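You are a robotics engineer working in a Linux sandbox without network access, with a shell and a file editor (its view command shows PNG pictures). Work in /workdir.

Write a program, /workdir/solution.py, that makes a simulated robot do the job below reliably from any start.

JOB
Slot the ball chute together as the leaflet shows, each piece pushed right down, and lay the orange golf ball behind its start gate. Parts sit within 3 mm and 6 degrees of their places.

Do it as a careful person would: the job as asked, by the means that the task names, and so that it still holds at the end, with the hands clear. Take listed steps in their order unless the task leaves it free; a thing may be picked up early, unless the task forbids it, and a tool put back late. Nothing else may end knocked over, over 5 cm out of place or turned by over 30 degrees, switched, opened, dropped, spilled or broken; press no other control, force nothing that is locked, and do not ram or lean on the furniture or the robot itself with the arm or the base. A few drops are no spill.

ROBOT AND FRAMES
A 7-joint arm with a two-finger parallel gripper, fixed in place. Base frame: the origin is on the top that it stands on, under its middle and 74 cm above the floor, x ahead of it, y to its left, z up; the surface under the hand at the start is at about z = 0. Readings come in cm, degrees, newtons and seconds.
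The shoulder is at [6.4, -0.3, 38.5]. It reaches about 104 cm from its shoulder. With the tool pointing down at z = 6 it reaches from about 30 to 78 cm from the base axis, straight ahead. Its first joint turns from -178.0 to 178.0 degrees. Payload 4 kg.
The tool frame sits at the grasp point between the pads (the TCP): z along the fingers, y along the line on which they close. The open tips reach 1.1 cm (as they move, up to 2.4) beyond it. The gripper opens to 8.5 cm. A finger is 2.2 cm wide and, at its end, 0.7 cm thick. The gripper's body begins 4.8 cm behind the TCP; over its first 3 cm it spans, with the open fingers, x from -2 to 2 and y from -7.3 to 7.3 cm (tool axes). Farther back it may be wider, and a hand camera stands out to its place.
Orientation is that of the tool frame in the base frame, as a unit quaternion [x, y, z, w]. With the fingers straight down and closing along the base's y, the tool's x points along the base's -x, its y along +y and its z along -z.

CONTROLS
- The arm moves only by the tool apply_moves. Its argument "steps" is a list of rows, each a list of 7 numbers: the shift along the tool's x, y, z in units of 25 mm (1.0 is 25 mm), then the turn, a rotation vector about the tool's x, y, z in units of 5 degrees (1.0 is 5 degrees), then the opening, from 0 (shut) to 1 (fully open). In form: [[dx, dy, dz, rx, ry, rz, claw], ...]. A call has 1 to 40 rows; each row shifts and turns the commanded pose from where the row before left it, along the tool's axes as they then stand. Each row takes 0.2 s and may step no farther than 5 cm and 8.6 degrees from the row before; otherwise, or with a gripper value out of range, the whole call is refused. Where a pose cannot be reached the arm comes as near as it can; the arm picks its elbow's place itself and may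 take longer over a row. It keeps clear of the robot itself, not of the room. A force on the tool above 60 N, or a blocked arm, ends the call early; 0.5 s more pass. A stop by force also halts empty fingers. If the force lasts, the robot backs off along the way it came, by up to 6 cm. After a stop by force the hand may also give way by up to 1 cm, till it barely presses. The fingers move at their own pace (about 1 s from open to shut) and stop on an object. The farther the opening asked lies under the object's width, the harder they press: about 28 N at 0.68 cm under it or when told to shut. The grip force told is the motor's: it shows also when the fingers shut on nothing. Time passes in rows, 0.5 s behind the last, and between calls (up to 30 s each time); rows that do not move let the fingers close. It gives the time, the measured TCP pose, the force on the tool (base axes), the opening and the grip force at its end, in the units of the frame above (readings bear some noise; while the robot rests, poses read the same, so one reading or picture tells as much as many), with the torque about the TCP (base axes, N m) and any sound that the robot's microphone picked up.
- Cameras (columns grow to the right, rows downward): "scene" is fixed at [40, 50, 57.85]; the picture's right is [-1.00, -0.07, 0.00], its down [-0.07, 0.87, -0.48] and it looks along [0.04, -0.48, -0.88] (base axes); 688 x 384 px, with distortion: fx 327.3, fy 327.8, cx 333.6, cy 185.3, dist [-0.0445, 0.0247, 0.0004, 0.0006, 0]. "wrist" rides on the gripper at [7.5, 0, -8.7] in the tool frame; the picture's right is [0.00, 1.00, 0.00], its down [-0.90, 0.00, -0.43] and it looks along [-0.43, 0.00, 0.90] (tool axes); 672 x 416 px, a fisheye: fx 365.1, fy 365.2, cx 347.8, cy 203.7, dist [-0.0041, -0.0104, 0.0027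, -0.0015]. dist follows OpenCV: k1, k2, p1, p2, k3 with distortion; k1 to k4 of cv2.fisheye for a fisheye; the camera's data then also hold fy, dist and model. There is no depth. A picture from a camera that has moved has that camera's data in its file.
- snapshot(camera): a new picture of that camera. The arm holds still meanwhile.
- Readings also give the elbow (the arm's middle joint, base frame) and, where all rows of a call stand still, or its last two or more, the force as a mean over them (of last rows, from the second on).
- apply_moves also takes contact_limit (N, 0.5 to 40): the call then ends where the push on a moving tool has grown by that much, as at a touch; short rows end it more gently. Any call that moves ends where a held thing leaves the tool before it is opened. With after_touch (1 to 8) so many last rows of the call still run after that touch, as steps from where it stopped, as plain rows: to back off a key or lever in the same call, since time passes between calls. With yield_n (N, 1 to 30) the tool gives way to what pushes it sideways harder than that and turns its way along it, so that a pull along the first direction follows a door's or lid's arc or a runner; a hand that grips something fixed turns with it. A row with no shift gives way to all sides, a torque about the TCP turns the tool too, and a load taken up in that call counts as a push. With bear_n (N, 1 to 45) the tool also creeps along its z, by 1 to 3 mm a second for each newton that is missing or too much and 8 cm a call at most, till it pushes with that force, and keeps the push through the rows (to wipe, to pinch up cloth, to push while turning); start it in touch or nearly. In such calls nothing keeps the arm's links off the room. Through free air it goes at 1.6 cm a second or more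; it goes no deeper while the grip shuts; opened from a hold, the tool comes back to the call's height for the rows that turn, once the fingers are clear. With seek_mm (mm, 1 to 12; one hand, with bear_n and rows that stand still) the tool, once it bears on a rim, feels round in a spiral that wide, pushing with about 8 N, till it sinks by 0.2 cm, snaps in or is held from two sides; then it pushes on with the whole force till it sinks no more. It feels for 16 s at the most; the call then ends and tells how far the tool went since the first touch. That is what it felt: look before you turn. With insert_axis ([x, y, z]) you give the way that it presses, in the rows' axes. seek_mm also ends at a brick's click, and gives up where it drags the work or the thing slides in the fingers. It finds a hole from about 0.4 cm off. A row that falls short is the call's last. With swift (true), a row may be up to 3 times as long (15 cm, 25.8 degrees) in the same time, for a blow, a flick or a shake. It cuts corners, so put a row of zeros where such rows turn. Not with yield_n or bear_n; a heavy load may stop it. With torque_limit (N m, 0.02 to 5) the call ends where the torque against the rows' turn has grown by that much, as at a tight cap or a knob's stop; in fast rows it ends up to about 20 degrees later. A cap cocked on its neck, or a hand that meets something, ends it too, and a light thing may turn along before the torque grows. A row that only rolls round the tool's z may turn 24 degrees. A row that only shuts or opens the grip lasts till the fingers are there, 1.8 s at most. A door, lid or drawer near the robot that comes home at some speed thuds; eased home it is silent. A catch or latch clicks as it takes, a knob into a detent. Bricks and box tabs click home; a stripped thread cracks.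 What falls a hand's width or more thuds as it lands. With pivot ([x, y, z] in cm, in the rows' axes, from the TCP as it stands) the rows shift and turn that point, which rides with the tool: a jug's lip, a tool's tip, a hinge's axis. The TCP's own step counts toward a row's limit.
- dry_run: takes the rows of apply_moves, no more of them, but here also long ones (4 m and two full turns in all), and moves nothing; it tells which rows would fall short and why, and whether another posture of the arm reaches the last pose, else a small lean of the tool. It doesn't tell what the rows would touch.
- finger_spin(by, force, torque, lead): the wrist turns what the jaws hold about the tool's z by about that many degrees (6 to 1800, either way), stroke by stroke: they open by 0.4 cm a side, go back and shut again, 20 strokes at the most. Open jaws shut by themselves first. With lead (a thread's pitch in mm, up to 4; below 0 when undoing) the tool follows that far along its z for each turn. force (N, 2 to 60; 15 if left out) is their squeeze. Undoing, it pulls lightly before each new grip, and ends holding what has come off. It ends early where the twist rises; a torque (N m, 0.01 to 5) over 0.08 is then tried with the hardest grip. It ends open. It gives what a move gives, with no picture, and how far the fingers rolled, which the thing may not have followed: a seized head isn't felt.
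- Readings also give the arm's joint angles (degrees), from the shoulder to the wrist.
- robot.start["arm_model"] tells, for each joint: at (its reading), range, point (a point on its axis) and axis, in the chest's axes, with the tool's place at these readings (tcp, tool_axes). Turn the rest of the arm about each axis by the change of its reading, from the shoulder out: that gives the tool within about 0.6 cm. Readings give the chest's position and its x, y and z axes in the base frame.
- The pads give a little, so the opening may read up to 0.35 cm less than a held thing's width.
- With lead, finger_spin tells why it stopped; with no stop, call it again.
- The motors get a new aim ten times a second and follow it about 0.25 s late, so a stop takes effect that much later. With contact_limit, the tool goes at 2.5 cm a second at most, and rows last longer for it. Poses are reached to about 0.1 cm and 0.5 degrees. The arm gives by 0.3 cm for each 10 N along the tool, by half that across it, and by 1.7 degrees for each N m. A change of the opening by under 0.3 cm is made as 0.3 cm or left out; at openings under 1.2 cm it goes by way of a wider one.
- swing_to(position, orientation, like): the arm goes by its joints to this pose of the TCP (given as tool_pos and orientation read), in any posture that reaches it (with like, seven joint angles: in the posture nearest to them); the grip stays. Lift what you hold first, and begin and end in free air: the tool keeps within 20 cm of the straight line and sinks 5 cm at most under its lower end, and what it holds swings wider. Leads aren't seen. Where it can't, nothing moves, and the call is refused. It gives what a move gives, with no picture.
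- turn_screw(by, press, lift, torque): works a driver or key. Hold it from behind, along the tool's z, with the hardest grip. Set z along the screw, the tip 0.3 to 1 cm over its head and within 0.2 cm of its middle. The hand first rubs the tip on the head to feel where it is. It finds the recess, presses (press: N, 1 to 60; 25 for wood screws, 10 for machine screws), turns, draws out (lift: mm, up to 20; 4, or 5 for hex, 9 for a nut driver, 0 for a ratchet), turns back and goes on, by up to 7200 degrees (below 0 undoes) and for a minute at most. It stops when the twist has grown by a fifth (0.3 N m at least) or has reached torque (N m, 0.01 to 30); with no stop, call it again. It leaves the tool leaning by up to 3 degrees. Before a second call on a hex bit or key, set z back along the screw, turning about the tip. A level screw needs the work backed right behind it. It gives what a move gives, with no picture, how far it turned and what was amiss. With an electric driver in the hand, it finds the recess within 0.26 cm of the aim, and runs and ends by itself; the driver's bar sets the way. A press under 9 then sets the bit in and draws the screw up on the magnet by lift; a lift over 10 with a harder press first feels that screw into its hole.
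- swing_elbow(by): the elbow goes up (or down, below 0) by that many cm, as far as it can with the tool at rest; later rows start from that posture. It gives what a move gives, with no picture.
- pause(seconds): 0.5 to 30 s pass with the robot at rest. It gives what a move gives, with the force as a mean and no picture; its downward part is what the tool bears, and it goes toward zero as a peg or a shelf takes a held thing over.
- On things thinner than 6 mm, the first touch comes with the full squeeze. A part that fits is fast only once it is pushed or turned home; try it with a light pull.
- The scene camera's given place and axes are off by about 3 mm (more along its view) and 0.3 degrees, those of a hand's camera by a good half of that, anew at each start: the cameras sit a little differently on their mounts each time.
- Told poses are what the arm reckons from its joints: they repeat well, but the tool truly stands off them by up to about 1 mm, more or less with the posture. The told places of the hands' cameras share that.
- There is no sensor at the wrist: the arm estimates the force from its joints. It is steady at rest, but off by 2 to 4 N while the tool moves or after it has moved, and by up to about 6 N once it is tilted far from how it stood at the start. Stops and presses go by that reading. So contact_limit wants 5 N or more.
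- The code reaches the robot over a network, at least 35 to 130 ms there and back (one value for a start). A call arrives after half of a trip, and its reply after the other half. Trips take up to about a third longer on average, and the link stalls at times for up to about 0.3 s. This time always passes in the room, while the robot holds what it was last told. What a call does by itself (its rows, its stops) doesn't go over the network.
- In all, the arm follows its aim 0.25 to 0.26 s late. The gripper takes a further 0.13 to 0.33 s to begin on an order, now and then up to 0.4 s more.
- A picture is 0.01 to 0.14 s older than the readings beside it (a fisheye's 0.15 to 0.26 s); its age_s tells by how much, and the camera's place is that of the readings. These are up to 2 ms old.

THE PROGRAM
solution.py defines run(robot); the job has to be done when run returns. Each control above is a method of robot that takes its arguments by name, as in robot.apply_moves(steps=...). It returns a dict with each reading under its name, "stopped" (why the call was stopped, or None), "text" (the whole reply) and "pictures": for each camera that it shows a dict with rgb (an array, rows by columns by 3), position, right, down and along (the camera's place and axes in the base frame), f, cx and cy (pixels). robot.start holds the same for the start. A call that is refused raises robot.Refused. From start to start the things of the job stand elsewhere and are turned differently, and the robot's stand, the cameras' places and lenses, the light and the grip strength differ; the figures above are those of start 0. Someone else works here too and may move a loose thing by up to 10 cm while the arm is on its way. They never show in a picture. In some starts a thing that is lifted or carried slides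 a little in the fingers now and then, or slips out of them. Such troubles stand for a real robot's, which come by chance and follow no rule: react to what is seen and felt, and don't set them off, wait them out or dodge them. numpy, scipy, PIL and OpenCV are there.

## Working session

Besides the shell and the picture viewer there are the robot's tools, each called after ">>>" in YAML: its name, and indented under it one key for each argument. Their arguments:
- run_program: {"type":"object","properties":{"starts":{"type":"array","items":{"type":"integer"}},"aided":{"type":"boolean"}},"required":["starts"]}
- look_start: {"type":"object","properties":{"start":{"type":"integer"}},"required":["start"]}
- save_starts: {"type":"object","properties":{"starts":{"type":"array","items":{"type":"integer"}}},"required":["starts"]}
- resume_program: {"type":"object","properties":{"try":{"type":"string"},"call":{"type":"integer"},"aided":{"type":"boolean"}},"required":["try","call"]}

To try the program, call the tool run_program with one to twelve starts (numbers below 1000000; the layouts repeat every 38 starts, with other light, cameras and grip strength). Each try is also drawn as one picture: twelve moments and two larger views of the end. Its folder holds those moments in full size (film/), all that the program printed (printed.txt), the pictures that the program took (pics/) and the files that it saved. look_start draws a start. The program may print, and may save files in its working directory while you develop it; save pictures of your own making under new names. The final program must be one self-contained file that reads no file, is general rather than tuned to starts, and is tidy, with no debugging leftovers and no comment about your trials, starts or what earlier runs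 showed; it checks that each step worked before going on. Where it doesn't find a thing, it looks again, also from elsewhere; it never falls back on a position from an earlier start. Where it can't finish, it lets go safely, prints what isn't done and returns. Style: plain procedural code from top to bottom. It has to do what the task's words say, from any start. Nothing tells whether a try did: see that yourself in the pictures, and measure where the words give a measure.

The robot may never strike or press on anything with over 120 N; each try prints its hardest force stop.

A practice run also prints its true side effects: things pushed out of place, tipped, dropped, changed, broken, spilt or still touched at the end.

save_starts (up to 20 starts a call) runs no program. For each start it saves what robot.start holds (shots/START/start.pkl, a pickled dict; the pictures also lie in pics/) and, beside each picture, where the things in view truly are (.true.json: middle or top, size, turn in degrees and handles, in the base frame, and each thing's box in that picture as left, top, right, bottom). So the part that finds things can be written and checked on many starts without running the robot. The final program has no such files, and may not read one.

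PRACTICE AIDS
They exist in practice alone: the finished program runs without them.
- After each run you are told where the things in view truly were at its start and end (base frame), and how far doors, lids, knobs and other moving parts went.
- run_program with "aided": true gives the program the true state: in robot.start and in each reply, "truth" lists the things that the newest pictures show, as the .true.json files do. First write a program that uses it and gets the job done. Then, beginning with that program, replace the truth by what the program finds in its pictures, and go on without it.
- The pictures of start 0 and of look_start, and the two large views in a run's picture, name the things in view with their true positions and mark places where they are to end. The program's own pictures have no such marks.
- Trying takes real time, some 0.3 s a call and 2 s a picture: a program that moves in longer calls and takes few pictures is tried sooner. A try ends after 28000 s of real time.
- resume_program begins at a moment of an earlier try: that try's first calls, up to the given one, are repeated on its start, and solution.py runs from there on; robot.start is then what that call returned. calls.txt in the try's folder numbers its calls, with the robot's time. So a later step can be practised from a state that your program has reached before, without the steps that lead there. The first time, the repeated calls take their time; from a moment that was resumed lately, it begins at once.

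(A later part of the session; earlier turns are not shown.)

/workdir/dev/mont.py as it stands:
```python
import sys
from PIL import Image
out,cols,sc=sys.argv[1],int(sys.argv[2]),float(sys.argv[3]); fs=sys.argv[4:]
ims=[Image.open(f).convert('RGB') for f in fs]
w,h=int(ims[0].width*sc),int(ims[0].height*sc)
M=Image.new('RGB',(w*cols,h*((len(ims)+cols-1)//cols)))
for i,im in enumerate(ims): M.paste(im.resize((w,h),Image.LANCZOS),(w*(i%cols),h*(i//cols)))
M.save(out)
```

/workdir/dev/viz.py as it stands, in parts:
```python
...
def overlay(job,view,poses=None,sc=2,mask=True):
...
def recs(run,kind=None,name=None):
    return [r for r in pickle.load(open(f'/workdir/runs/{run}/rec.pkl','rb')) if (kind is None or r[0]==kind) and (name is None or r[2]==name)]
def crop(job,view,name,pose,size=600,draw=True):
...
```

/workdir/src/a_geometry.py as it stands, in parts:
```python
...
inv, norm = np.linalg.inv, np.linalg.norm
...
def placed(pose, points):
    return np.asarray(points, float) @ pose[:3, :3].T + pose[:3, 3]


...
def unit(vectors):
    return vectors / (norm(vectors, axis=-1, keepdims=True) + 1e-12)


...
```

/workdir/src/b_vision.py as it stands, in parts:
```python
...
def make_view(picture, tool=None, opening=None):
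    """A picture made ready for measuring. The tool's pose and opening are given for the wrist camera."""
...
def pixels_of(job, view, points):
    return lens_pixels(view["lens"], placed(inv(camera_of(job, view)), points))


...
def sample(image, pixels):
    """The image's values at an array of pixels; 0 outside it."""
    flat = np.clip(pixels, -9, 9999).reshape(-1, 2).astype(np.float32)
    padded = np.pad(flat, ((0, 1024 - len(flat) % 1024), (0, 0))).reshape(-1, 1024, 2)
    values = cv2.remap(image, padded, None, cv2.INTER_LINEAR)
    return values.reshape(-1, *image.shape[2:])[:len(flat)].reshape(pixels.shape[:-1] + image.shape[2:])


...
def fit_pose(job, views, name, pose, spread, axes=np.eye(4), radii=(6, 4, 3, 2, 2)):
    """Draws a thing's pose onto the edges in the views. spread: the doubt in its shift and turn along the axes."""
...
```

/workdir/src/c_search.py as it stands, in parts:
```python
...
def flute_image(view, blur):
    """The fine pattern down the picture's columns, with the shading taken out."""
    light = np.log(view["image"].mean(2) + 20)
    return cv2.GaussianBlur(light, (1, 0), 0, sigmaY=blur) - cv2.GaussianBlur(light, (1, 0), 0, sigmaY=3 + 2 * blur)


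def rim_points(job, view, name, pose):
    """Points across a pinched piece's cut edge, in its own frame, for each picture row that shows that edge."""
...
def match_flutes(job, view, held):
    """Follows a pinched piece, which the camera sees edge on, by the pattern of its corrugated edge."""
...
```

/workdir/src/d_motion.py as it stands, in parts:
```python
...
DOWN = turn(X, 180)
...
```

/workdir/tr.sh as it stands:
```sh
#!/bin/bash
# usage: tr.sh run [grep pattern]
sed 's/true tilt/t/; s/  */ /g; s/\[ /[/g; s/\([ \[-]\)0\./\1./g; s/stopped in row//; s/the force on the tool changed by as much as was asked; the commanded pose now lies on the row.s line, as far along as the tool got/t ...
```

```bash
cd /workdir; ./tr.sh 017_start54 . 190 | awk '$1>=330' | head -36; echo; ./tr.sh 017_start47 . 170 | awk '$1>=135' | head -34
```

```text
332 381 grip gate .81 [.13 .01 -.10 .00 .93 -.00] .65 ERR [-.05 -.30 -.22] t 0 yaw -180.0
332 381 carrier base True .81 [-.03 .03 -.00 -.00 .00 .05] ERR [-.16 -.05 -.10] t 0 yaw 90.0
346 396 SLID gate .72 [.10 -.00 -.44 .00 7.38 -.00] .65 ERR [-.03 -.50 .09] t 5 yaw -180.0
346 396 BLOCKED gate [.00 -.00 .00] miss [.12 -.15 .39] [-.8, .4, 9.9]
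350 400 SLID gate .64 [-.38 -.01 .32 .00 -2.79 -.00] .65 ERR [-.01 -.07 -.26] t 2 yaw -179.0
350 400 carrier base True .81 [.03 .00 .00 .00 -.00 -.02] ERR [-.13 -.04 -.10] t 0 yaw 90.0
365 418 SLID gate .68 [.40 -.01 -.33 -.00 2.37 -.00] .65 ERR [-.03 -.54 .02] t 0 yaw -180.0
365 418 lower gate [.00 -.00 .00] miss [.08 -.49 .12] [-.3, -.7, 12.5]
381 434 inspect gate True .82 moved [-.59 -.17 .24 -.01 .26 -2.01] SEAT [-.16 .00 -.06] [-.01 -.12 .32] ERR [-.17 -.05 -.17] t 0 yaw -180.0
393 446 inspect ball True .89 moved [.04 -.16 .01 -.00 .00 90.27] ERR [-.07 -.04 -.14] t 0 yaw 90.0
393 446 PLAN ball span [.00 .00 1.45 166.30 -68.88 -.00] seat [-3.55 .00 8.91 .00 .00 45.00] wrist [60.39 46.83 -10.39] [42.27 29.08 28.08] 2s
403 462 fingers 3.57 4.24 22.1 [.0, .3, 1.6] [54.0, 63.2, -3.3, 69.6, 4.0, 47.5, -12.6]
408 466 grip ball .94 [.01 .13 -.05 .01 .00 .00] 4.24 ERR [-.16 -.02 -.14] t 2 yaw 90.0
412 471 grip ball .97 [-.05 -.02 -.01 -.00 -.00 -.00] 4.24 ERR [-.09 -.08 -.10] t 2 yaw 135.0
412 471 carrier base True 1.0 [-.00 .00 .00 .00 -.00 .00] ERR [-.14 -.05 -.10] t 0 yaw 90.0
422 482 grip ball .61 [.03 .06 -.08 .00 .00 .00] 4.24 ERR [-.04 -.16 -.08] t 2 yaw 135.0
422 482 lower ball [-.00 .00 -.00] miss [.14 -.09 .32] [-.5, .6, 8.3]
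438 499 inspect ball True .78 moved [-5.18 6.01 -.84 .00 -.29 -45.11] ERR [-.16 -.12 .02] t 41 yaw 25.0
438 499 LETGO RuntimeError: the hand can't get hold of it where it lies
450 511 inspect ball True .6 moved [.02 .07 -.11 .00 .00 -.00] ERR [-.14 -.05 -.10] t 41 yaw 25.0
450 511 LETGO RuntimeError: the hand can't get hold of it where it lies
462 523 inspect ball True .7 moved [-.01 .02 -.02 -.00 .00 -.00] ERR [-.16 -.02 -.12] t 41 yaw 25.0
462 523 LETGO RuntimeError: the hand can't get hold of it where it lies
474 534 inspect ball True .73 moved [.01 -.00 -.00 .00 .00 .00] ERR [-.15 -.03 -.12] t 41 yaw 25.0
474 534 LETGO RuntimeError: the hand can't get hold of it where it lies
486 546 inspect ball True .6 moved [-.00 .03 -.00 .00 -.00 .00] ERR [-.15 -.00 -.12] t 41 yaw 25.0
486 546 LETGO RuntimeError: the hand can't get hold of it where it lies
498 558 inspect ball True .63 moved [.00 -.04 -.00 .00 -.00 -.00] ERR [-.15 -.04 -.13] t 41 yaw 25.0
498 558 LETGO RuntimeError: the hand can't get hold of it where it lies
510 570 inspect ball True .63 moved [.01 .02 .00 -.00 -.00 -.00] ERR [-.14 -.02 -.12] t 41 yaw 25.0
510 570 LETGO RuntimeError: the hand can't get hold of it where it lies
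522 582 inspect ball True .67 moved [-.00 -.02 .03 -.00 .00 .00] ERR [-.14 -.04 -.10] t 41 yaw 25.0
522 582 LETGO RuntimeError: the hand can't get hold of it where it lies
534 593 inspect ball True .61 moved [-.01 .01 -.01 .00 -.00 .00] ERR [-.15 -.03 -.10] t 41 yaw 25.0
534 593 LETGO RuntimeError: the hand can't get hold of it where it lies
546 605 inspect ball True .68 moved [-.01 -.05 .01 -.00 .00 -.00] ERR [-.16 -.08 -.10] t 41 yaw 25.0

140 156 inspect bed True .96 moved [-.09 -.28 -.09 .73 -.17 .04] ERR [.14 -.05 -.09] t 0 yaw .0
140 156 PLAN bed span [5.44 -.11 1.52 -173.38 1.07 -30.57] seat [-8.50 .00 7.65 .00 20.00 .00] wrist [71.10 62.27 -91.60] [52.94 41.02 27.02] 2s
150 172 fingers 4.1 4.53 16.2 [.6, .0, 2.7] [87.7, 83.0, 28.9, 29.9, -10.0, 62.0, -81.8]
155 176 grip bed 1.0 [.05 -.04 -.02 -.65 -.38 .20] 4.53 ERR [.09 -.08 -.08] t 1 yaw .0
159 182 grip bed .89 [.11 .10 .02 .23 -.10 .12] 4.53 ERR [.21 -.12 -.04] t 0 yaw 90.0
159 182 carrier base True 1.0 [-.00 -.00 .00 .00 -.00 -.00] ERR [.13 -.06 -.10] t 0 yaw 90.0
171 194 SLID bed .72 [.49 .00 .04 1.60 -11.77 .25] 4.53 ERR [.57 -.06 -.16] t 11 yaw 91.0
171 194 BLOCKED bed [-.00 .00 .00] miss [.86 .09 4.42] [1.9, -.7, .9]
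175 197 grip bed .78 [-.04 -.05 .00 .02 .19 .03] 4.53 ERR [.52 -.04 -.06] t 1 yaw 90.0
175 197 carrier base True 1.0 [-.00 -.00 .00 .00 -.00 -.00] ERR [.13 -.06 -.10] t 0 yaw 90.0
191 212 SLID bed .73 [.13 .05 -.12 .37 -11.77 -.00] 4.53 ERR [.58 -.07 -.20] t 12 yaw 91.0
191 212 BLOCKED bed [-.00 .00 .00] miss [.47 -.02 4.38] [2.4, -.5, 5.0]
195 215 grip bed .73 [-.01 .02 -.05 -.01 -.10 .01] 4.53 ERR [.59 -.05 -.06] t 0 yaw 90.0
195 215 carrier base True 1.0 [-.00 -.00 .00 .00 -.00 -.00] ERR [.13 -.06 -.10] t 0 yaw 90.0
206 226 SLID bed .96 [-.07 -.04 -.57 -.06 -12.24 .12] 4.53 ERR [.09 -.11 .02] t 13 yaw 91.0
206 226 BLOCKED bed [-.00 .06 .00] miss [.08 .05 4.51] [1.9, -.2, 6.3]
210 229 grip bed .98 [.01 .02 .04 -.07 .06 .04] 4.53 ERR [.15 -.14 .00] t 1 yaw 90.0
210 229 carrier base True .92 [-.00 -.00 .00 .00 -.00 -.00] ERR [.13 -.06 -.10] t 0 yaw 90.0
218 237 STOP  5: touch [4.3, .2, 5.0] [17.0, 68.8, -40.0, 132.1, 19.1, -43.9, 47.3]
218 238 BLOCKED bed [.00 -.06 -.00] miss [.52 -.04 5.87] [4.3, .2, 5.0]
222 241 SLID bed .98 [.01 -.02 -.04 -.16 -4.39 .05] 4.53 ERR [.10 -.09 -.02] t 5 yaw 90.0
222 241 carrier base True .92 [-.00 -.00 .00 .00 -.00 -.00] ERR [.13 -.06 -.10] t 0 yaw 90.0
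238 256 SLID bed 1.0 [-.26 .02 .03 .17 -3.42 .10] 4.47 ERR [.12 -.11 -.02] t 4 yaw 91.0
239 256 STOP  10: touch [2.2, -1.1, 3.6] [20.9, 68.0, -37.8, 130.1, 15.1, -42.2, 46.8]
241 260 grip bed .96 [.04 -.00 .06 .04 .02 .18] 4.47 ERR [.12 -.12 .04] t 13 yaw 90.0
241 260 BLOCKED bed [-.00 .12 .00] miss [.61 .03 2.62] [3.8, -.8, 3.1]
242 260 DRY row 11, 12, 13 (row 11: joint 2, 7 at its end (1 is at the shoulder); short by .1 cm and 30.0 degrees; another posture of the arm reaches the last pose)
246 263 grip bed .98 [-.07 .03 -.04 .16 -.07 .18] 4.47 ERR [.12 -.07 .00] t 2 yaw 90.0
246 263 carrier base True .67 [-.00 -.00 .00 .00 -.00 -.00] ERR [.13 -.06 -.10] t 0 yaw 90.0
248 266 STOP  5: touch [4.2, .5, 3.3] [12.8, 76.2, -40.0, 133.0, 28.4, -50.7, 49.9]
248 268 BLOCKED bed [.00 -.12 -.00] miss [.41 -.01 6.15] [4.2, .5, 3.3]
248 268 LETGO RuntimeError: it would not go down into its place
249 268 DRY row 10, 11, 12, 13 (row 10: joint 5, 7 at its end (1 is at the shoulder); short by 2.2 cm and 41.0 degrees; another posture of the arm reaches the last pose)
251 268 STOP  34: the arm was blocked (forearm on something outside); the commanded pose is now the measured one [3.3, -1.5, 1.6] [94.3, 84.4, -11.4, 27.7, -103.2, -86.0,
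```

```bash
cd /workdir && ./tr.sh 017_start47 'inspect|survey|fingers|lower|carrier' 190 | head -14; sed -n 420,432p runs/017_start54/calls.txt; ls runs/017_start54/pics | grep -E "^4[0-3].*png" | tr '\n' ' '; python dev/mont.py /tmp/m.png 3 0.7 $(ls runs/017_start54/pics/4[123]*png | head -4) $(ls runs/017_start47/pics/1[5-7]*png | tail -3 | head -2)
```

```text
 20 28 survey mount [.12 -.07 .16 -.15 .17 .00] base [.01 5.50 2.40 .00 -.00 .03] 2.31 ERR [.15 -.05 -.09] t 0 yaw 90.0
 32 43 inspect tall brace True .8 moved [-.14 -.10 .34 .13 -.11 -.26] ERR [.07 -.04 -.08] t 0 yaw -180.0
 42 56 fingers 0 .63 29.8 [1.1, -1.1, 2.9] [60.9, 53.0, 17.7, 86.5, -21.0, 44.0, -34.7]
 51 64 carrier base True .8 [-.05 .02 -.00 .00 .00 .01] ERR [.10 -.02 -.09] t 0 yaw 90.0
 57 72 lower tall brace [.00 -.00 -.00] miss [.01 -.02 -.02] [-.2, -2.9, 15.7]
 73 87 inspect tall brace True .78 moved [.06 -.03 .02 .26 -.04 .39] SEAT [-.03 -.02 -.05] [-.09 -.15 .16] ERR [.07 -.10 -.10] t 0 yaw -180.0
 85 98 inspect short brace True .85 moved [-.10 -.17 .32 .02 .06 -.15] ERR [.10 -.06 -.24] t 0 yaw -180.0
 95 111 fingers 0 .63 29.1 [1.9, -1.7, 1.5] [65.0, 62.6, 20.4, 74.5, -24.8, 47.4, -37.6]
104 118 carrier base True .85 [.02 -.00 -.00 .00 .00 -.01] ERR [.12 -.05 -.10] t 0 yaw 90.0
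112 128 lower short brace [.00 -.00 -.00] miss [-.03 .03 -.13] [-1.4, -2.2, 12.1]
128 143 inspect short brace True .81 moved [-.02 .04 -.05 .59 -.10 .32] SEAT [.01 .06 -.08] [-.16 -.36 -.03] ERR [.04 -.09 -.22] t 0 yaw -180.0
140 156 inspect bed True .96 moved [-.09 -.28 -.09 .73 -.17 .04] ERR [.14 -.05 -.09] t 0 yaw .0
150 172 fingers 4.1 4.53 16.2 [.6, .0, 2.7] [87.7, 83.0, 28.9, 29.9, -10.0, 62.0, -81.8]
159 182 carrier base True 1.0 [-.00 -.00 .00 .00 -.00 -.00] ERR [.13 -.06 -.10] t 0 yaw 90.0
420 481.0 s apply_moves
421 482.1 s pause
422 482.1 s snapshot
423 483.0 s apply_moves
424 484.9 s apply_moves
425 486.4 s apply_moves
426 486.5 s dry_run
427 490.1 s apply_moves
428 491.7 s apply_moves
429 492.7 s pause
430 492.8 s snapshot
431 492.9 s dry_run
432 494.8 s apply_moves
405_wrist.png 413_wrist.png 418_wrist.png 422_wrist.png 426_wrist.png 430_wrist.png 434_wrist.png 
```

View /tmp/m.png

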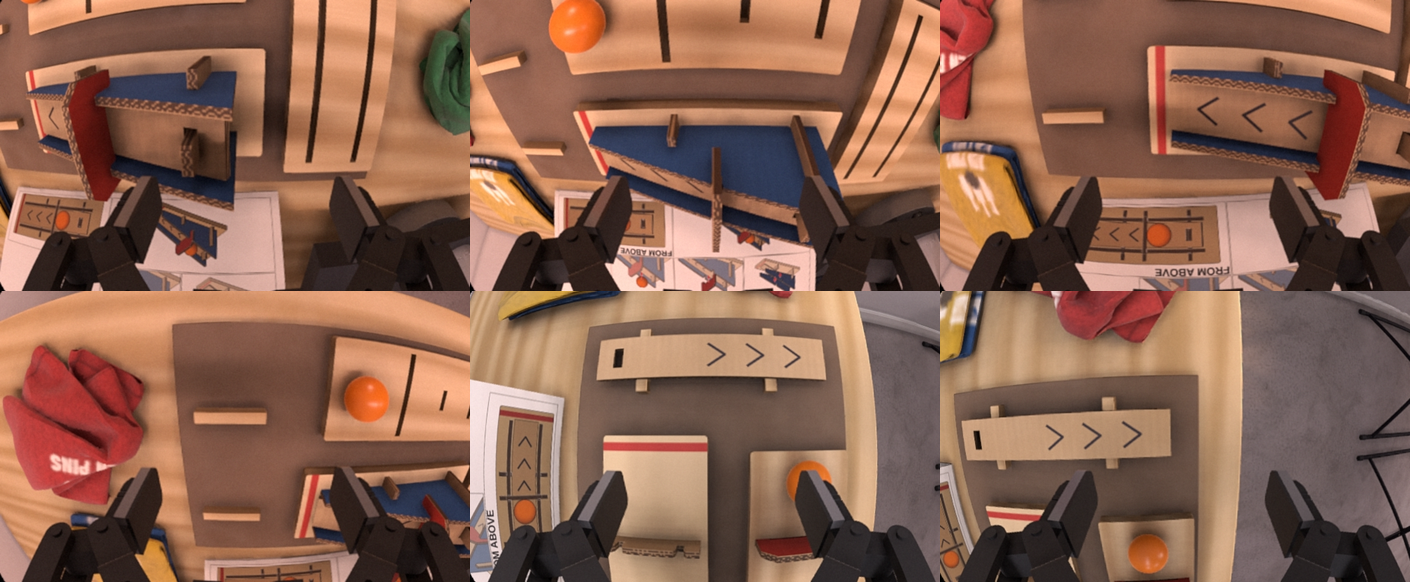

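```bash
cd /workdir && cat > dev/show.py <<'E'
# usage: show.py cols scale run:lo-hi ...
import sys,pickle,cv2,numpy as np
cols,sc=int(sys.argv[1]),float(sys.argv[2]); ims=[]
for a in sys.argv[3:]:
    run,r=a.split(':'); lo,hi=map(int,r.split('-'))
    for x in pickle.load(open(f'/workdir/runs/{run}/rec.pkl','rb')):
        if x[0]!='plan' and lo<=x[1]<=hi:
            for v in (x[4][:1] if x[0]=='match' else x[4]):
                im=cv2.resize(v[0]['rgb'],None,fx=sc,fy=sc,interpolation=cv2.INTER_AREA); cv2.putText(im,f'{x[1]} {x[0]} {x[2]}',(4,14),0,.45,(255,255,0),1); ims.append(im)
ims+=[ims[0]*0]*(-len(ims)%cols)
cv2.imwrite('/tmp/m.png',np.vstack([np.hstack(ims[i:i+cols]) for i in range(0,len(ims),cols)])[...,::-1])
E
python dev/show.py 3 0.7 017_start54:412-438 017_start47:159-191
```

```text
(no output)
```

View /tmp/m.png

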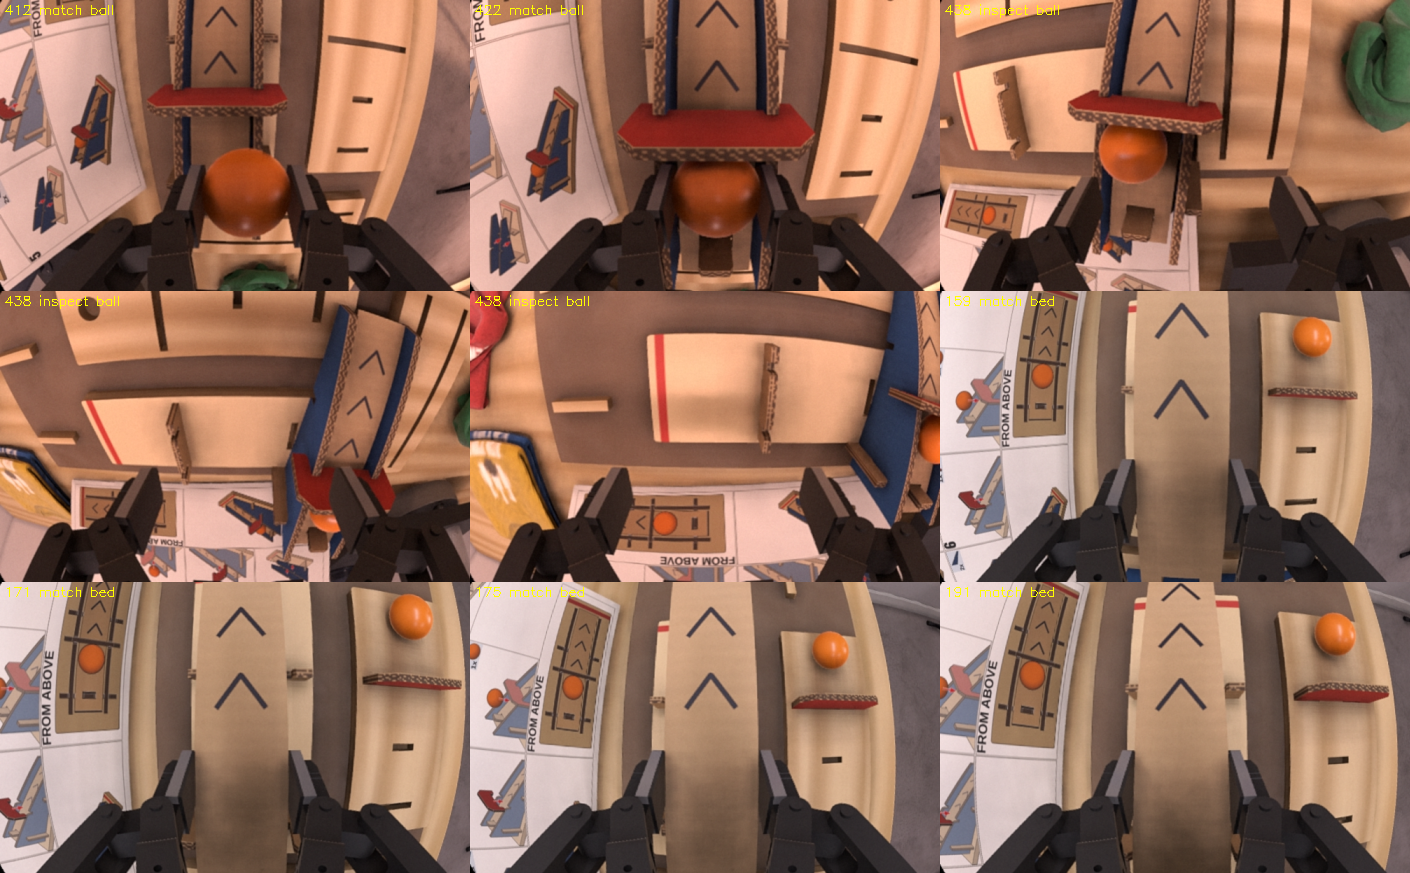

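```bash
cd /workdir && grep -h "lower ball" runs/01[57]_*/trace.txt | cut -c1-120 | awk '{$1=$1};1' | cut -d' ' -f8- | tr '\n' ';'; echo; python - <<'E'
import pickle
s=pickle.load(open('shots/9/start.pkl','rb')); m=s['arm_model']; print([ (j['range']) for j in m['joints']] if 'joints' in m else m)
E
for s in 40 41 42 43 44 45 46 48 51 52; do echo == $s; ./tr.sh 017_start$s 'SLID|BLOCKED|STOP|False|FORCE|HEARD|DRY|LETGO' 150 | head -14; done; ls runs/017_start47/film
```

```text
miss [-0.20 -0.02 -0.01] [0.9, 1.2, 2.8];miss [ 0.02 -0.03 0.38] [-0.5, -0.8, 3.0];miss [ 0.14 -0.04 0.11] [0.9, 1.3, 3.2];miss [ 0.05 -0.00 0.07] [0.9, 1.5, -0.7];miss [ 0.05 -0.04 0.12] [-1.7, -0.9, 1.7];miss [-0.01 0.02 0.00] [0.3, 0.8, 1.3];miss [-0.08 0.07 0.01] [-1.9, -0.5, 4.4];miss [-0.26 0.01 -0.07] [0.2, -0.5, 5.0];miss [ 0.05 -0.03 0.45] [-2.1, 0.9, 1.5];miss [-0.38 -0.02 -0.08] [2.1, 0.1, -0.8];miss [-0.17 0.08 0.01] [0.0, 2.0, 0.3];miss [-1.93 -0.01 -0.63] [-3.2, -1.1, 1.4];miss [0.09 0.06 0.25] [0.7, 1.0, 1.6];miss [ 0.14 -0.09 0.32] [-0.5, 0.6, 8.3];
{'at': [74.38, 29.72, -6.63, 92.46, 3.9, 57.94, 97.71], 'range': [[-175.0, 175.0], [-126.0, 126.0], [-175.0, 175.0], [2.0, 145.0], [-175.0, 175.0], [-117.0, 117.0], [-175.0, 175.0]], 'point': [[6.0, 0.0, -12.83], [6.52, -0.14, 0.0], [9.94, 9.73, 18.27], [12.12, 19.88, 36.58], [13.89, 37.51, 25.59], [15.09, 46.42, 19.98], [15.09, 46.45, 3.23]], 'axis': [[0.0, 0.0, 1.0], [-0.9631, 0.2692, 0.0], [-0.1334, -0.4775, -0.8685], [-0.9836, 0.1708, 0.0573], [-0.1151, -0.8406, 0.5293], [-0.9908, 0.1354, -0.0005], [-0.0007, -0.0016, 1.0]], 'slides': [False, False, False, False, False, False, False], 'tcp': [15.1, 46.47, -10.97], 'tool_axes': [[-1.0, 0.0012, -0.0007], [0.0012, 1.0, 0.0016], [0.0007, 0.0016, -1.0]]}
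== 40
== 41
== 42
363 418 SLID gate .89 [.18 -.01 -.16 .00 1.83 -.00] .64 ERR [.02 -.15 -.12] t 0 yaw 135.0
== 43
== 44
354 404 SLID gate .92 [.20 -.00 -.12 -.00 1.73 -.00] .65 ERR [-.05 -.23 -.07] t 0 yaw 135.0
411 466 SLID ball .82 [-.19 .01 .18 .00 .00 .00] 4.26 ERR [-.26 -.05 -.24] t 20 yaw 92.0
== 45
174 198 SLID bed .95 [.08 -.02 -.05 .09 -8.73 -.08] 4.49 ERR [.17 -.19 -.06] t 9 yaw 45.0
174 198 BLOCKED bed [.00 .00 .00] miss [.50 .08 4.91] [-2.2, 1.0, 6.6]
190 213 SLID bed .9 [.03 .03 -.07 -.15 -5.58 -.10] 4.49 ERR [.11 -.17 -.08] t 5 yaw 45.0
190 213 BLOCKED bed [.00 .00 .00] miss [.52 .03 4.99] [-2.7, .1, 1.6]
386 433 SLID gate .89 [.13 .01 -.15 .00 1.34 .00] .65 ERR [.02 -.32 -.10] t 0 yaw 135.0
== 46
422 495 SLID ball .81 [-.23 .02 .21 .00 .00 .00] 4.25 ERR [-.26 -.05 -.13] t 20 yaw 136.0
== 48
226 254 SLID first side .28 [.18 -.02 .34 .00 -.04 .00] .64 ERR [-.01 -.19 -.23] t 17 yaw 6.0
230 261 SLID first side .75 [.01 -.10 .20 .00 -.63 .00] .64 ERR [.04 .20 -.10] t 0 yaw 90.0
364 416 SLID gate .92 [.21 -.01 -.19 -.00 1.69 -.00] .64 ERR [-.01 -.26 -.08] t 0 yaw -180.0
== 51
426 501 SLID ball .7 [-1.60 -.04 1.34 -.00 .00 -.00] 4.23 ERR [-2.11 -.00 -1.04] t 20 yaw 92.0
== 52
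110 129 SLID short brace .88 [-.04 -.02 .31 .00 -.06 .00] .65 ERR [.04 .06 -.29] t 0 yaw 180.0
231 274 SLID first side .89 [.20 -.09 .63 -.00 -3.96 .00] .65 ERR [.01 .05 -.24] t 4 yaw 90.0
417 486 SLID ball .94 [-.05 .04 .21 .00 .01 .00] 4.25 ERR [-.04 -.04 -.13] t 0 yaw 90.0
00_0s.png
01_28s.png
02_50s.png
03_86s.png
04_111s.png
05_139s.png
06_175s.png
07_218s.png
08_275s.png
09_402s.png
10_498s.png
11_614s.png
```

View /workdir/runs/017_start47/film.png

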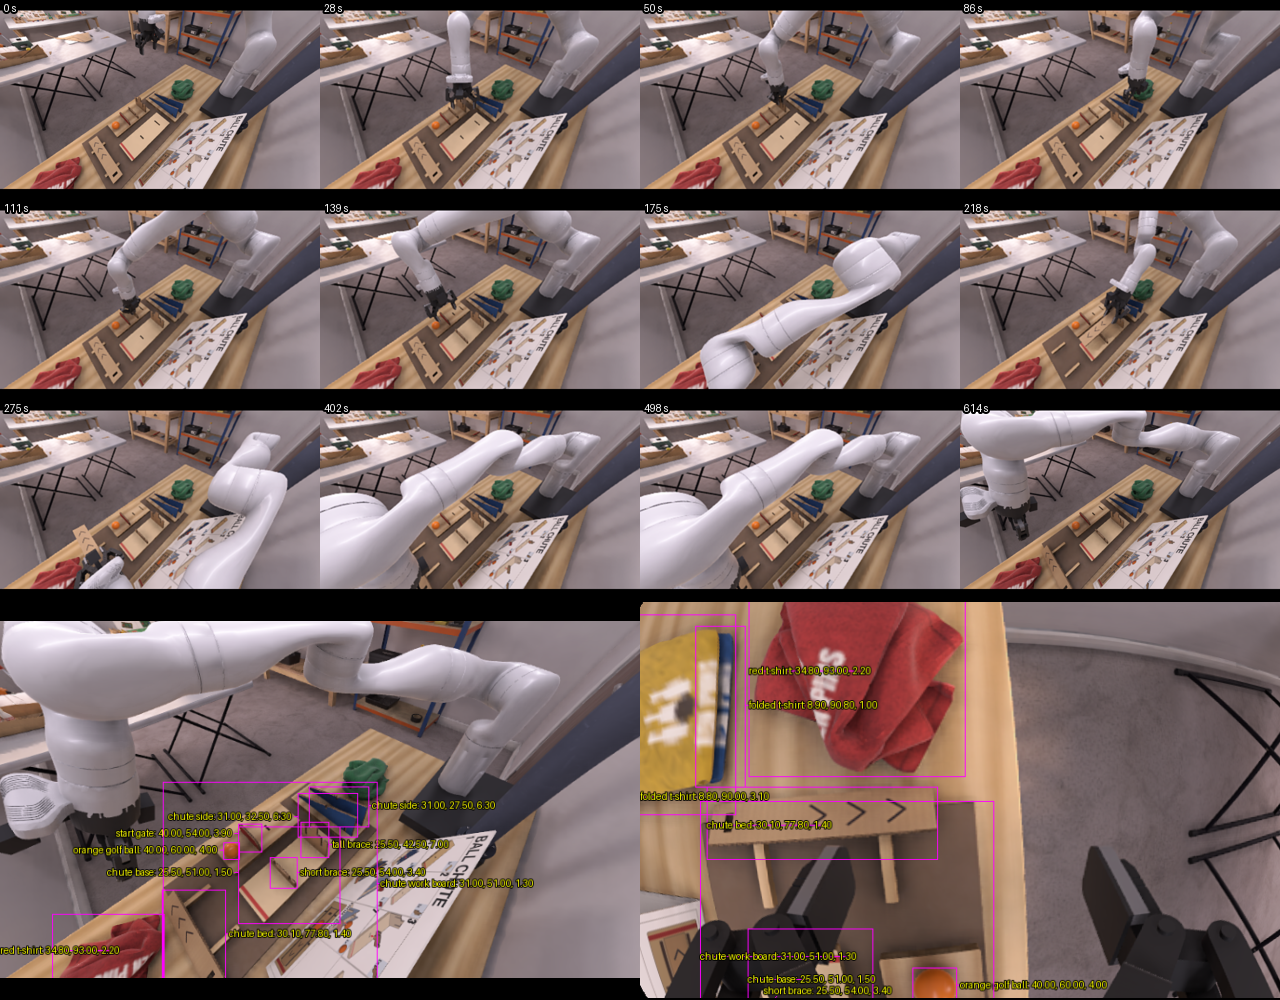

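```bash
cd /workdir && cat > t5.py <<'E'
from dev.viz import *
import os
for d in sorted(glob.glob('runs/01[57]_*')):
    run=d[5:]; R=recs(run,'match','bed'); r=R[0]; job=r[3]; h=r[5]
    fv=make_view(*r[4][1]); P0=h['first place']; sp=(1,.1,1,5,8,.5)
    f=inv(fv['tool'])@fit_pose(job,[fv],'bed',fv['tool']@P0,sp,fv['tool'])
    print(run[9:],'roll %5.1f'%six(h['grip']['tool']@DOWN)[3],'first',six(f,P0),'lift',six(R[0][6][0],P0)[:3],'hover',six(R[1][6][0],P0),'in',six(R[2][6][0],P0)[:3])
r=recs('017_start47','match','bed')[1]; v=make_view(*r[4][0]); fv=make_view(*r[4][1])
a=overlay(r[3],v,{'bed':v['tool']@r[6][0]},3,False)[:750,750:1350]; b=overlay(r[3],fv,{'bed':fv['tool']@r[5]['first place']},3,False)[:750,750:1350]
cv2.imwrite('/tmp/m.png',np.hstack([b,a])[...,::-1])
E
python t5.py
```

```text
11 roll   4.0 first [ 0.06  0.02 -0.02 -0.39  0.34 -0.27] lift [0.06 0.05 0.02] hover [ 0.09 -0.04  0.04  0.16  0.62 -0.29] in [0.11 0.01 0.02]
12 roll  -0.0 first [-0.02  0.02  0.01  1.26  0.07 -0.36] lift [-0.03  0.05  0.02] hover [ 0.04 -0.01 -0.01  1.21  0.18 -0.41] in [ 0.03  0.01 -0.01]
20 roll  -0.0 first [-0.00 -0.15  0.05 -0.18  0.24 -0.08] lift [ 0.01 -0.12  0.08] hover [-0.07 -0.10  0.09 -0.17  0.48 -0.14] in [-0.07 -0.12  0.07]
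25 roll  15.0 first [-0.02 -0.07  0.01  0.17  0.07 -0.24] lift [ 0.00 -0.07 -0.02] hover [-0.03 -0.15 -0.04  0.36  0.15 -0.16] in [-0.06 -0.12 -0.04]
40 roll  -0.0 first [ 0.01  0.08  0.06  0.40  0.28 -0.06] lift [0.01 0.02 0.12] hover [ 0.12  0.05  0.03  0.20  0.24 -0.00] in [0.12 0.02 0.03]
41 roll  -0.0 first [-0.01 -0.01  0.09  0.99  0.16  0.13] lift [-0.04  0.01  0.13] hover [-0.02 -0.11  0.12  0.97  0.31  0.21] in [-0.03 -0.07  0.12]
42 roll  -0.0 first [-0.00  0.03  0.03  1.31  0.12 -0.32] lift [-0.01  0.02  0.07] hover [-0.06 -0.06  0.03  1.40  0.24 -0.26] in [-0.04 -0.07  0.05]
43 roll  11.9 first [ 0.08  0.05  0.00 -0.82  0.14 -0.38] lift [ 0.08  0.07 -0.03] hover [ 0.15  0.05 -0.01 -0.73  0.43 -0.28] in [ 0.18  0.08 -0.02]
44 roll  -0.0 first [ 0.03 -0.01  0.05  0.76  0.13  0.05] lift [-0.00 -0.02  0.03] hover [ 0.00 -0.06  0.07  0.69  0.39  0.10] in [ 0.03 -0.09  0.01]
45 roll  -0.0 first [-0.04  0.02  0.09  1.16  0.35 -0.02] lift [-0.02  0.00  0.10] hover [-0.04 -0.12  0.10  0.69  0.56 -0.07] in [ 0.10 -0.10  1.08]
46 roll   4.0 first [ 0.02  0.02  0.04  0.39  0.25 -0.27] lift [0.02 0.01 0.01] hover [ 0.05 -0.04  0.07  0.03  0.55 -0.23] in [ 0.04 -0.09  0.03]
47 roll   4.0 first [ 0.03  0.03  0.13 -0.66  0.47 -0.31] lift [0.04 0.07 0.08] hover [ 0.14 -0.02  0.10 -0.29  0.52 -0.40] in [ 0.71 -0.17  1.42]
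48 roll  -0.0 first [-0.02  0.05  0.03  1.10  0.28 -0.33] lift [0.02 0.06 0.03] hover [ 0.06 -0.05  0.01  0.96  0.44 -0.30] in [ 0.05 -0.05  0.05]
51 roll  -0.0 first [ 0.04 -0.08  0.02  1.62  0.23  0.16] lift [ 0.02 -0.09  0.05] hover [-0.06 -0.07  0.03  1.42  0.27  0.15] in [-0.08 -0.05  0.03]
52 roll  11.9 first [-0.04 -0.15  0.06  0.14  0.40  0.21] lift [-0.03 -0.16  0.04] hover [-0.00 -0.04  0.06  0.19  0.43  0.26] in [-0.04 -0.05  0.04]
54 roll  -0.0 first [-0.03 -0.19  0.04  0.37 -0.04  0.64] lift [-0.04 -0.20  0.01] hover [-0.11 -0.18  0.06  0.34  0.18  0.57] in [-0.14 -0.19  0.06]
```

View /tmp/m.png

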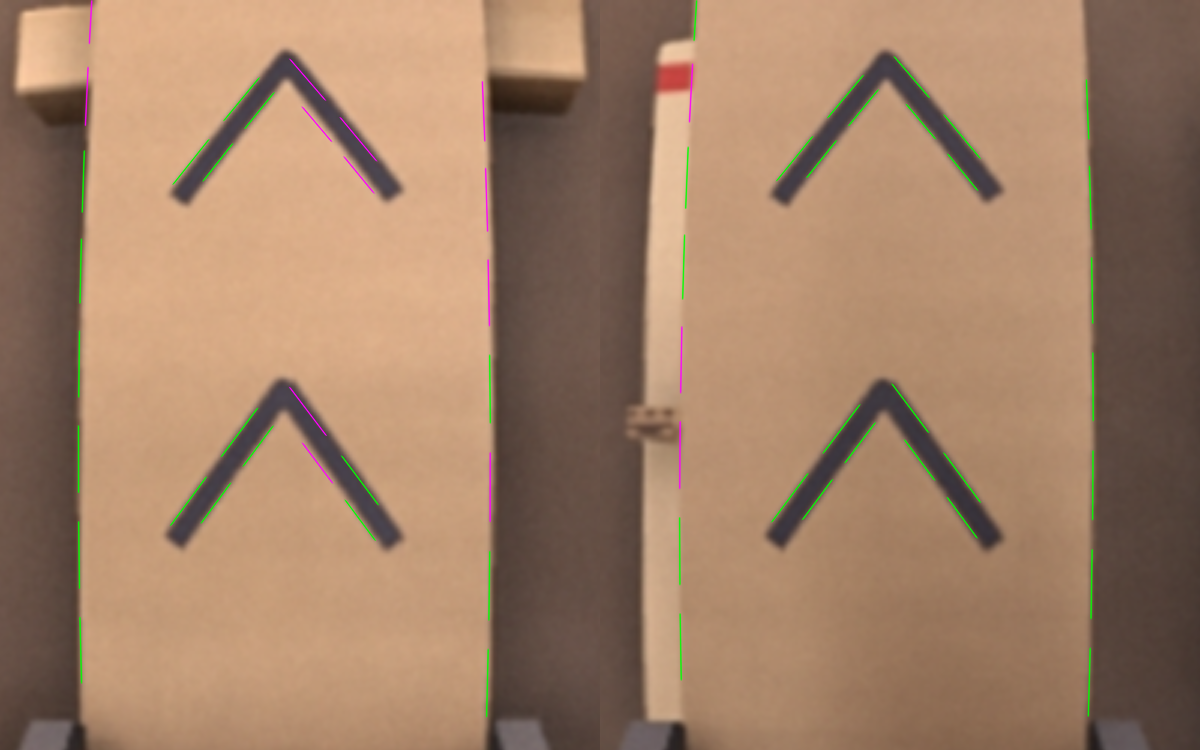

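```bash
cd /workdir && cat > t5.py <<'E'
from dev.viz import *
np.set_printoptions(precision=3)
for run in ['017_start47','017_start45','017_start54','017_start40']:
    V=[v for r in recs(run) if r[0]!='plan' for v in r[4]]
    A=[];b=[];E=[]
    for v in V:
        w=make_view(*v); M=inv(w['tool'])@w['camera']; E.append(six(M))
        A.append(np.hstack([w['tool'][:3,:3],np.eye(3)])); b.append(w['camera'][:3,3]-w['tool'][:3,3])
    E=np.array(E); print(run,E.mean(0),E.std(0))
    x=np.linalg.lstsq(np.vstack(A),np.concatenate(b),rcond=None)[0]; print('  ',x,(np.vstack(A)@x-np.concatenate(b)).reshape(-1,3).std(0))
E
python t5.py
```

```text
017_start47 [  7.502  -0.019  -8.642 -19.964 -19.965  88.435] [0.031 0.024 0.021 0.058 0.070 0.050]
   [ 7.510  0.009 -8.748 -0.010  0.050 -0.103] [0.016 0.017 0.020]
017_start45 [  7.559  -0.025  -8.611 -19.922 -19.937  88.407] [0.023 0.041 0.018 0.076 0.050 0.042]
   [ 7.510  0.000 -8.718  0.062  0.005 -0.112] [0.017 0.016 0.014]
017_start54 [  7.554   0.043  -8.618 -20.059 -19.919  88.370] [0.043 0.018 0.018 0.047 0.074 0.052]
   [ 7.504  0.001 -8.734  0.054 -0.040 -0.123] [0.018 0.016 0.016]
017_start40 [  7.496  -0.043  -8.629 -19.963 -20.058  88.357] [0.042 0.019 0.019 0.065 0.059 0.047]
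   [ 7.508 -0.002 -8.735 -0.038  0.041 -0.108] [0.015 0.019 0.018]
```

```bash
cd /workdir && cat > t5.py <<'E'
from dev.viz import *
for run in ['017_start54','017_start48','017_start44','017_start52']:
  for name in ['tall brace','short brace','first side','gate']:
    out=[]
    for r in recs(run,'match',name)[:3]:
        job=r[3]; h=dict(r[5]); v=make_view(*r[4][0]); fv=make_view(*r[4][1])
        v['tool']=v['camera']@inv(fv['camera'])@fv['tool']; h['first view']=fv; h['place']=h['first place']
        points = rim_points(job, fv, name, fv["tool"] @ h["first place"])
        pat=lambda w:unit(np.tanh(8*sample(flute_image(w,.7),pixels_of(job,w,placed(w['tool']@h['place'],points)))))
        p,l=match_flutes(job,v,h); E=p@inv(h['place']); d=placed(E,1.4*Z)-1.4*Z
        out.append('%.2f>%.2f %s %5.2f'%(pat(v)@pat(fv),l,d,six(E)[4]))
    print(run[9:],name[:5],len(points)//5,' | '.join(out))
ims=[]
for r in recs('017_start54','match','gate')[:3]:
    for k in ((1,0) if not ims else (0,)): ims.append(cv2.resize(r[4][k][0]['rgb'][0:416,290:410],None,fx=2.2,fy=2.2,interpolation=cv2.INTER_CUBIC))
cv2.imwrite('/tmp/m.png',np.hstack(ims)[...,::-1])
E
python t5.py
```

```text
54 tall  302 0.79>0.79 [ 0.01 -0.00  0.00]  0.16 | 0.81>0.82 [-0.00 -0.01 -0.02] -0.22 | 0.78>0.82 [-0.00 -0.02 -0.01] -0.07
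54 short 252 0.93>0.94 [-0.00  0.01  0.01] -0.04 | 0.86>0.87 [-0.02  0.01  0.02] -0.01 | 0.86>0.87 [-0.02  0.01  0.03] -0.09
54 first 401 0.93>0.95 [-0.00 -0.01  0.00]  0.07 | 0.88>0.93 [-0.01 -0.02  0.02] -0.07 | 0.84>0.91 [-0.01 -0.02  0.02] -0.02
54 gate 267 0.81>0.82 [ 0.01 -0.01 -0.01]  0.11 | 0.77>0.81 [ 0.12 -0.02 -0.08]  1.19 | 0.08>0.72 [ 0.21 -0.02 -0.51]  8.41
48 tall  294 0.98>0.98 [0.00 0.00 0.00]  0.10 | 0.95>0.95 [-0.01  0.00  0.01] -0.05 | 0.96>0.96 [-0.01  0.00  0.00] -0.07
48 short 243 0.99>0.99 [0.00 0.00 0.00] -0.01 | 0.96>0.96 [-0.02 -0.00  0.03] -0.17 | 0.96>0.96 [-0.04 -0.00  0.04] -0.31
48 first 406 -0.18>0.28 [ 0.17 -0.00  0.30] -0.04 | -0.23>0.27 [0.17 0.01 0.27] -0.08 | -0.27>0.30 [ 0.17 -0.00  0.28] -0.87
48 gate 258 0.92>0.92 [-0.02  0.00  0.02] -0.18 | 0.89>0.89 [ 0.14  0.00 -0.10]  1.16 | 0.86>0.92 [ 0.19  0.00 -0.15]  1.60
44 tall  275 0.99>0.99 [ 0.00  0.00 -0.00]  0.08 | 0.98>0.98 [-0.01  0.00 -0.01] -0.29 | 0.98>0.98 [-0.00  0.00 -0.00] -0.03
44 short 248 0.98>0.98 [ 0.00 -0.01 -0.00]  0.03 | 0.97>0.97 [-0.01 -0.01  0.02] -0.05 | 0.98>0.98 [-0.03 -0.01  0.03] -0.19
44 first 406 1.00>1.00 [ 0.00 -0.00  0.00]  0.01 | 0.97>0.97 [0.00 0.00 0.00] -0.07 | 0.98>0.98 [0.00 0.00 0.00] -0.01
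44 gate 263 0.95>0.95 [-0.01  0.00  0.01] -0.03 | 0.93>0.93 [-0.01  0.00  0.01] -0.08 | 0.92>0.92 [-0.05  0.01  0.04] -0.46
52 tall  268 0.90>0.91 [-0.00 -0.00  0.02]  0.15 | 0.96>0.96 [-0.01 -0.00  0.01] -0.14 | 0.91>0.93 [-0.00 -0.02 -0.01]  0.09
52 short 245 0.96>0.97 [-0.00  0.01  0.01]  0.06 | -0.22>0.88 [0.01 0.01 0.33] -0.02 | -0.23>0.89 [0.03 0.00 0.30]  0.08
52 first 406 0.99>0.99 [-0.00  0.00  0.00]  0.01 | -0.14>0.89 [ 0.15 -0.01  0.61] -4.00 | -0.15>0.90 [ 0.15 -0.01  0.61] -4.01
52 gate 259 0.93>0.93 [-0.04 -0.00  0.03] -0.38 | 0.91>0.93 [ 0.12 -0.01 -0.08]  1.07 | 0.90>0.94 [ 0.15 -0.01 -0.10]  1.30
```

View /tmp/m.png

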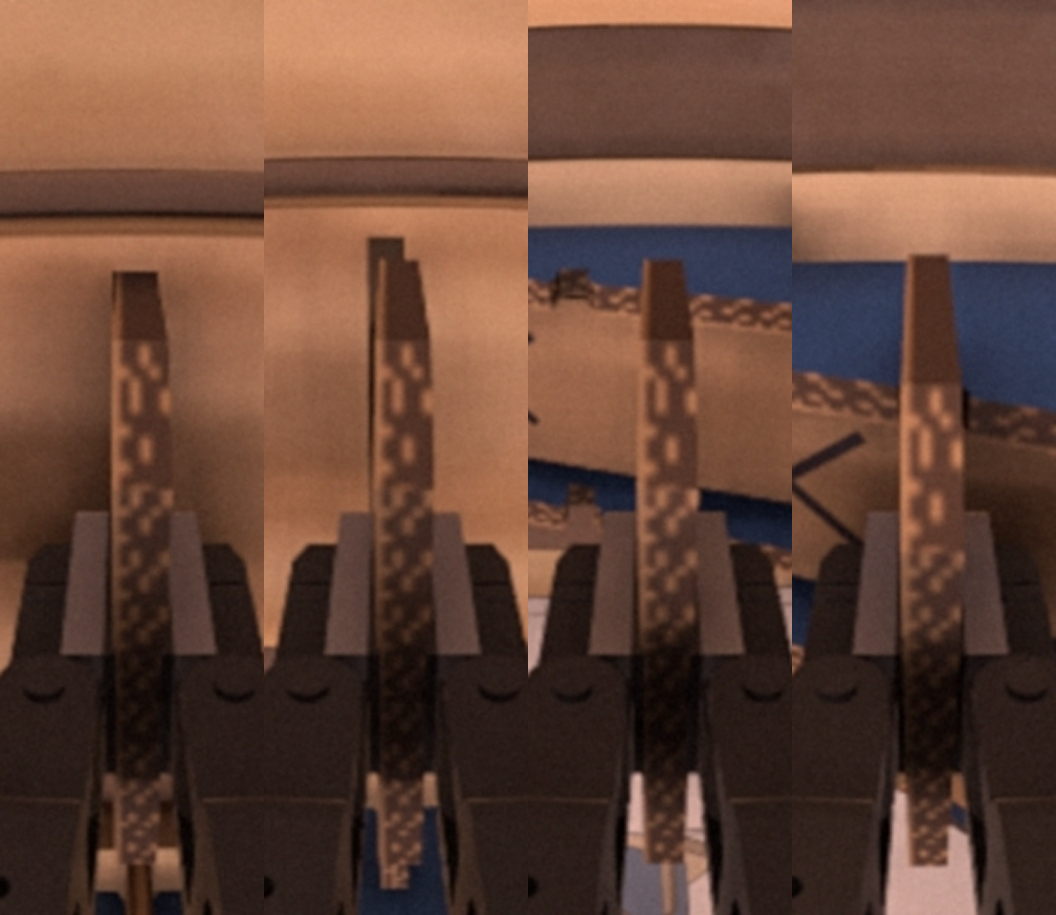

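```bash
cd /workdir && ./tr.sh 017_start48 . 200 | awk '$1>=205 && $1<=295' | head -16; cat > t5.py <<'E'
from dev.viz import *
R=recs('017_start48','match','first side')
print(six(R[0][4][0][1],R[0][4][1][1]))
cv2.imwrite('/tmp/m.png',cv2.resize(np.hstack([R[0][4][1][0]['rgb'],R[0][4][0][0]['rgb'],R[1][4][0][0]['rgb']]),None,fx=.75,fy=.75)[...,::-1])
E
python t5.py
```

```text
211 235 inspect first side True .84 moved [.22 .71 2.08 -16.56 6.02 -.13] ERR [-.21 -.01 .03] t 0 yaw .0
211 235 PLAN first side pinch [-3.36 8.96 -.00 89.75 -7.85 -7.85] seat [.00 2.85 .00 90.00 .00 .00] wrist [41.58 41.45 -50.92] [46.29 41.30 16.70] 0s
221 250 fingers 0 .97 38.8 [.1, 3.8, -1.0] [59.5, 45.3, 13.5, 113.3, -8.6, 41.6, -37.0]
226 254 SLID first side .28 [.18 -.02 .34 .00 -.04 .00] .64 ERR [-.01 -.19 -.23] t 17 yaw 6.0
230 261 SLID first side .75 [.01 -.10 .20 .00 -.63 .00] .64 ERR [.04 .20 -.10] t 0 yaw 90.0
230 261 carrier base True .96 [.00 .00 .00 -.00 -.00 -.00] ERR [.26 .02 -.10] t 0 yaw 90.0
249 283 grip first side .77 [.03 .03 -.01 .00 -.67 -.00] .64 ERR [.10 .17 -.07] t 0 yaw 90.0
249 283 lower first side [.00 -.00 -.00] miss [-.01 -.01 .03] [-1.1, -5.2, 17.8]
265 301 inspect first side True .89 moved [-.09 -.01 .08 -.05 .06 .06] SEAT [.07 -.09 .03] [.02 .11 -.32] ERR [.01 -.01 -.08] t 0 yaw 90.0
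277 313 inspect second side True .97 moved [.21 .39 .40 -.43 .13 -.21] ERR [.08 -.00 -.07] t 0 yaw .0
277 313 PLAN second side pinch [-3.12 8.90 -.00 89.00 -15.69 -15.69] seat [.00 -2.85 .00 90.00 .00 .00] wrist [36.98 34.31 -13.47] [53.30 58.41 18.47] 0s
287 328 fingers 0 .64 38.1 [1.0, 3.1, -2.4] [31.4, 43.2, 4.3, 121.8, -21.0, 35.3, -8.4]
292 332 grip second side 1.0 [-.00 -.02 .01 .00 -.07 .00] .64 ERR [-.01 .03 -.08] t 1 yaw .0
[-0.60  0.99 -2.82 -0.87  0.06 -0.61]
```

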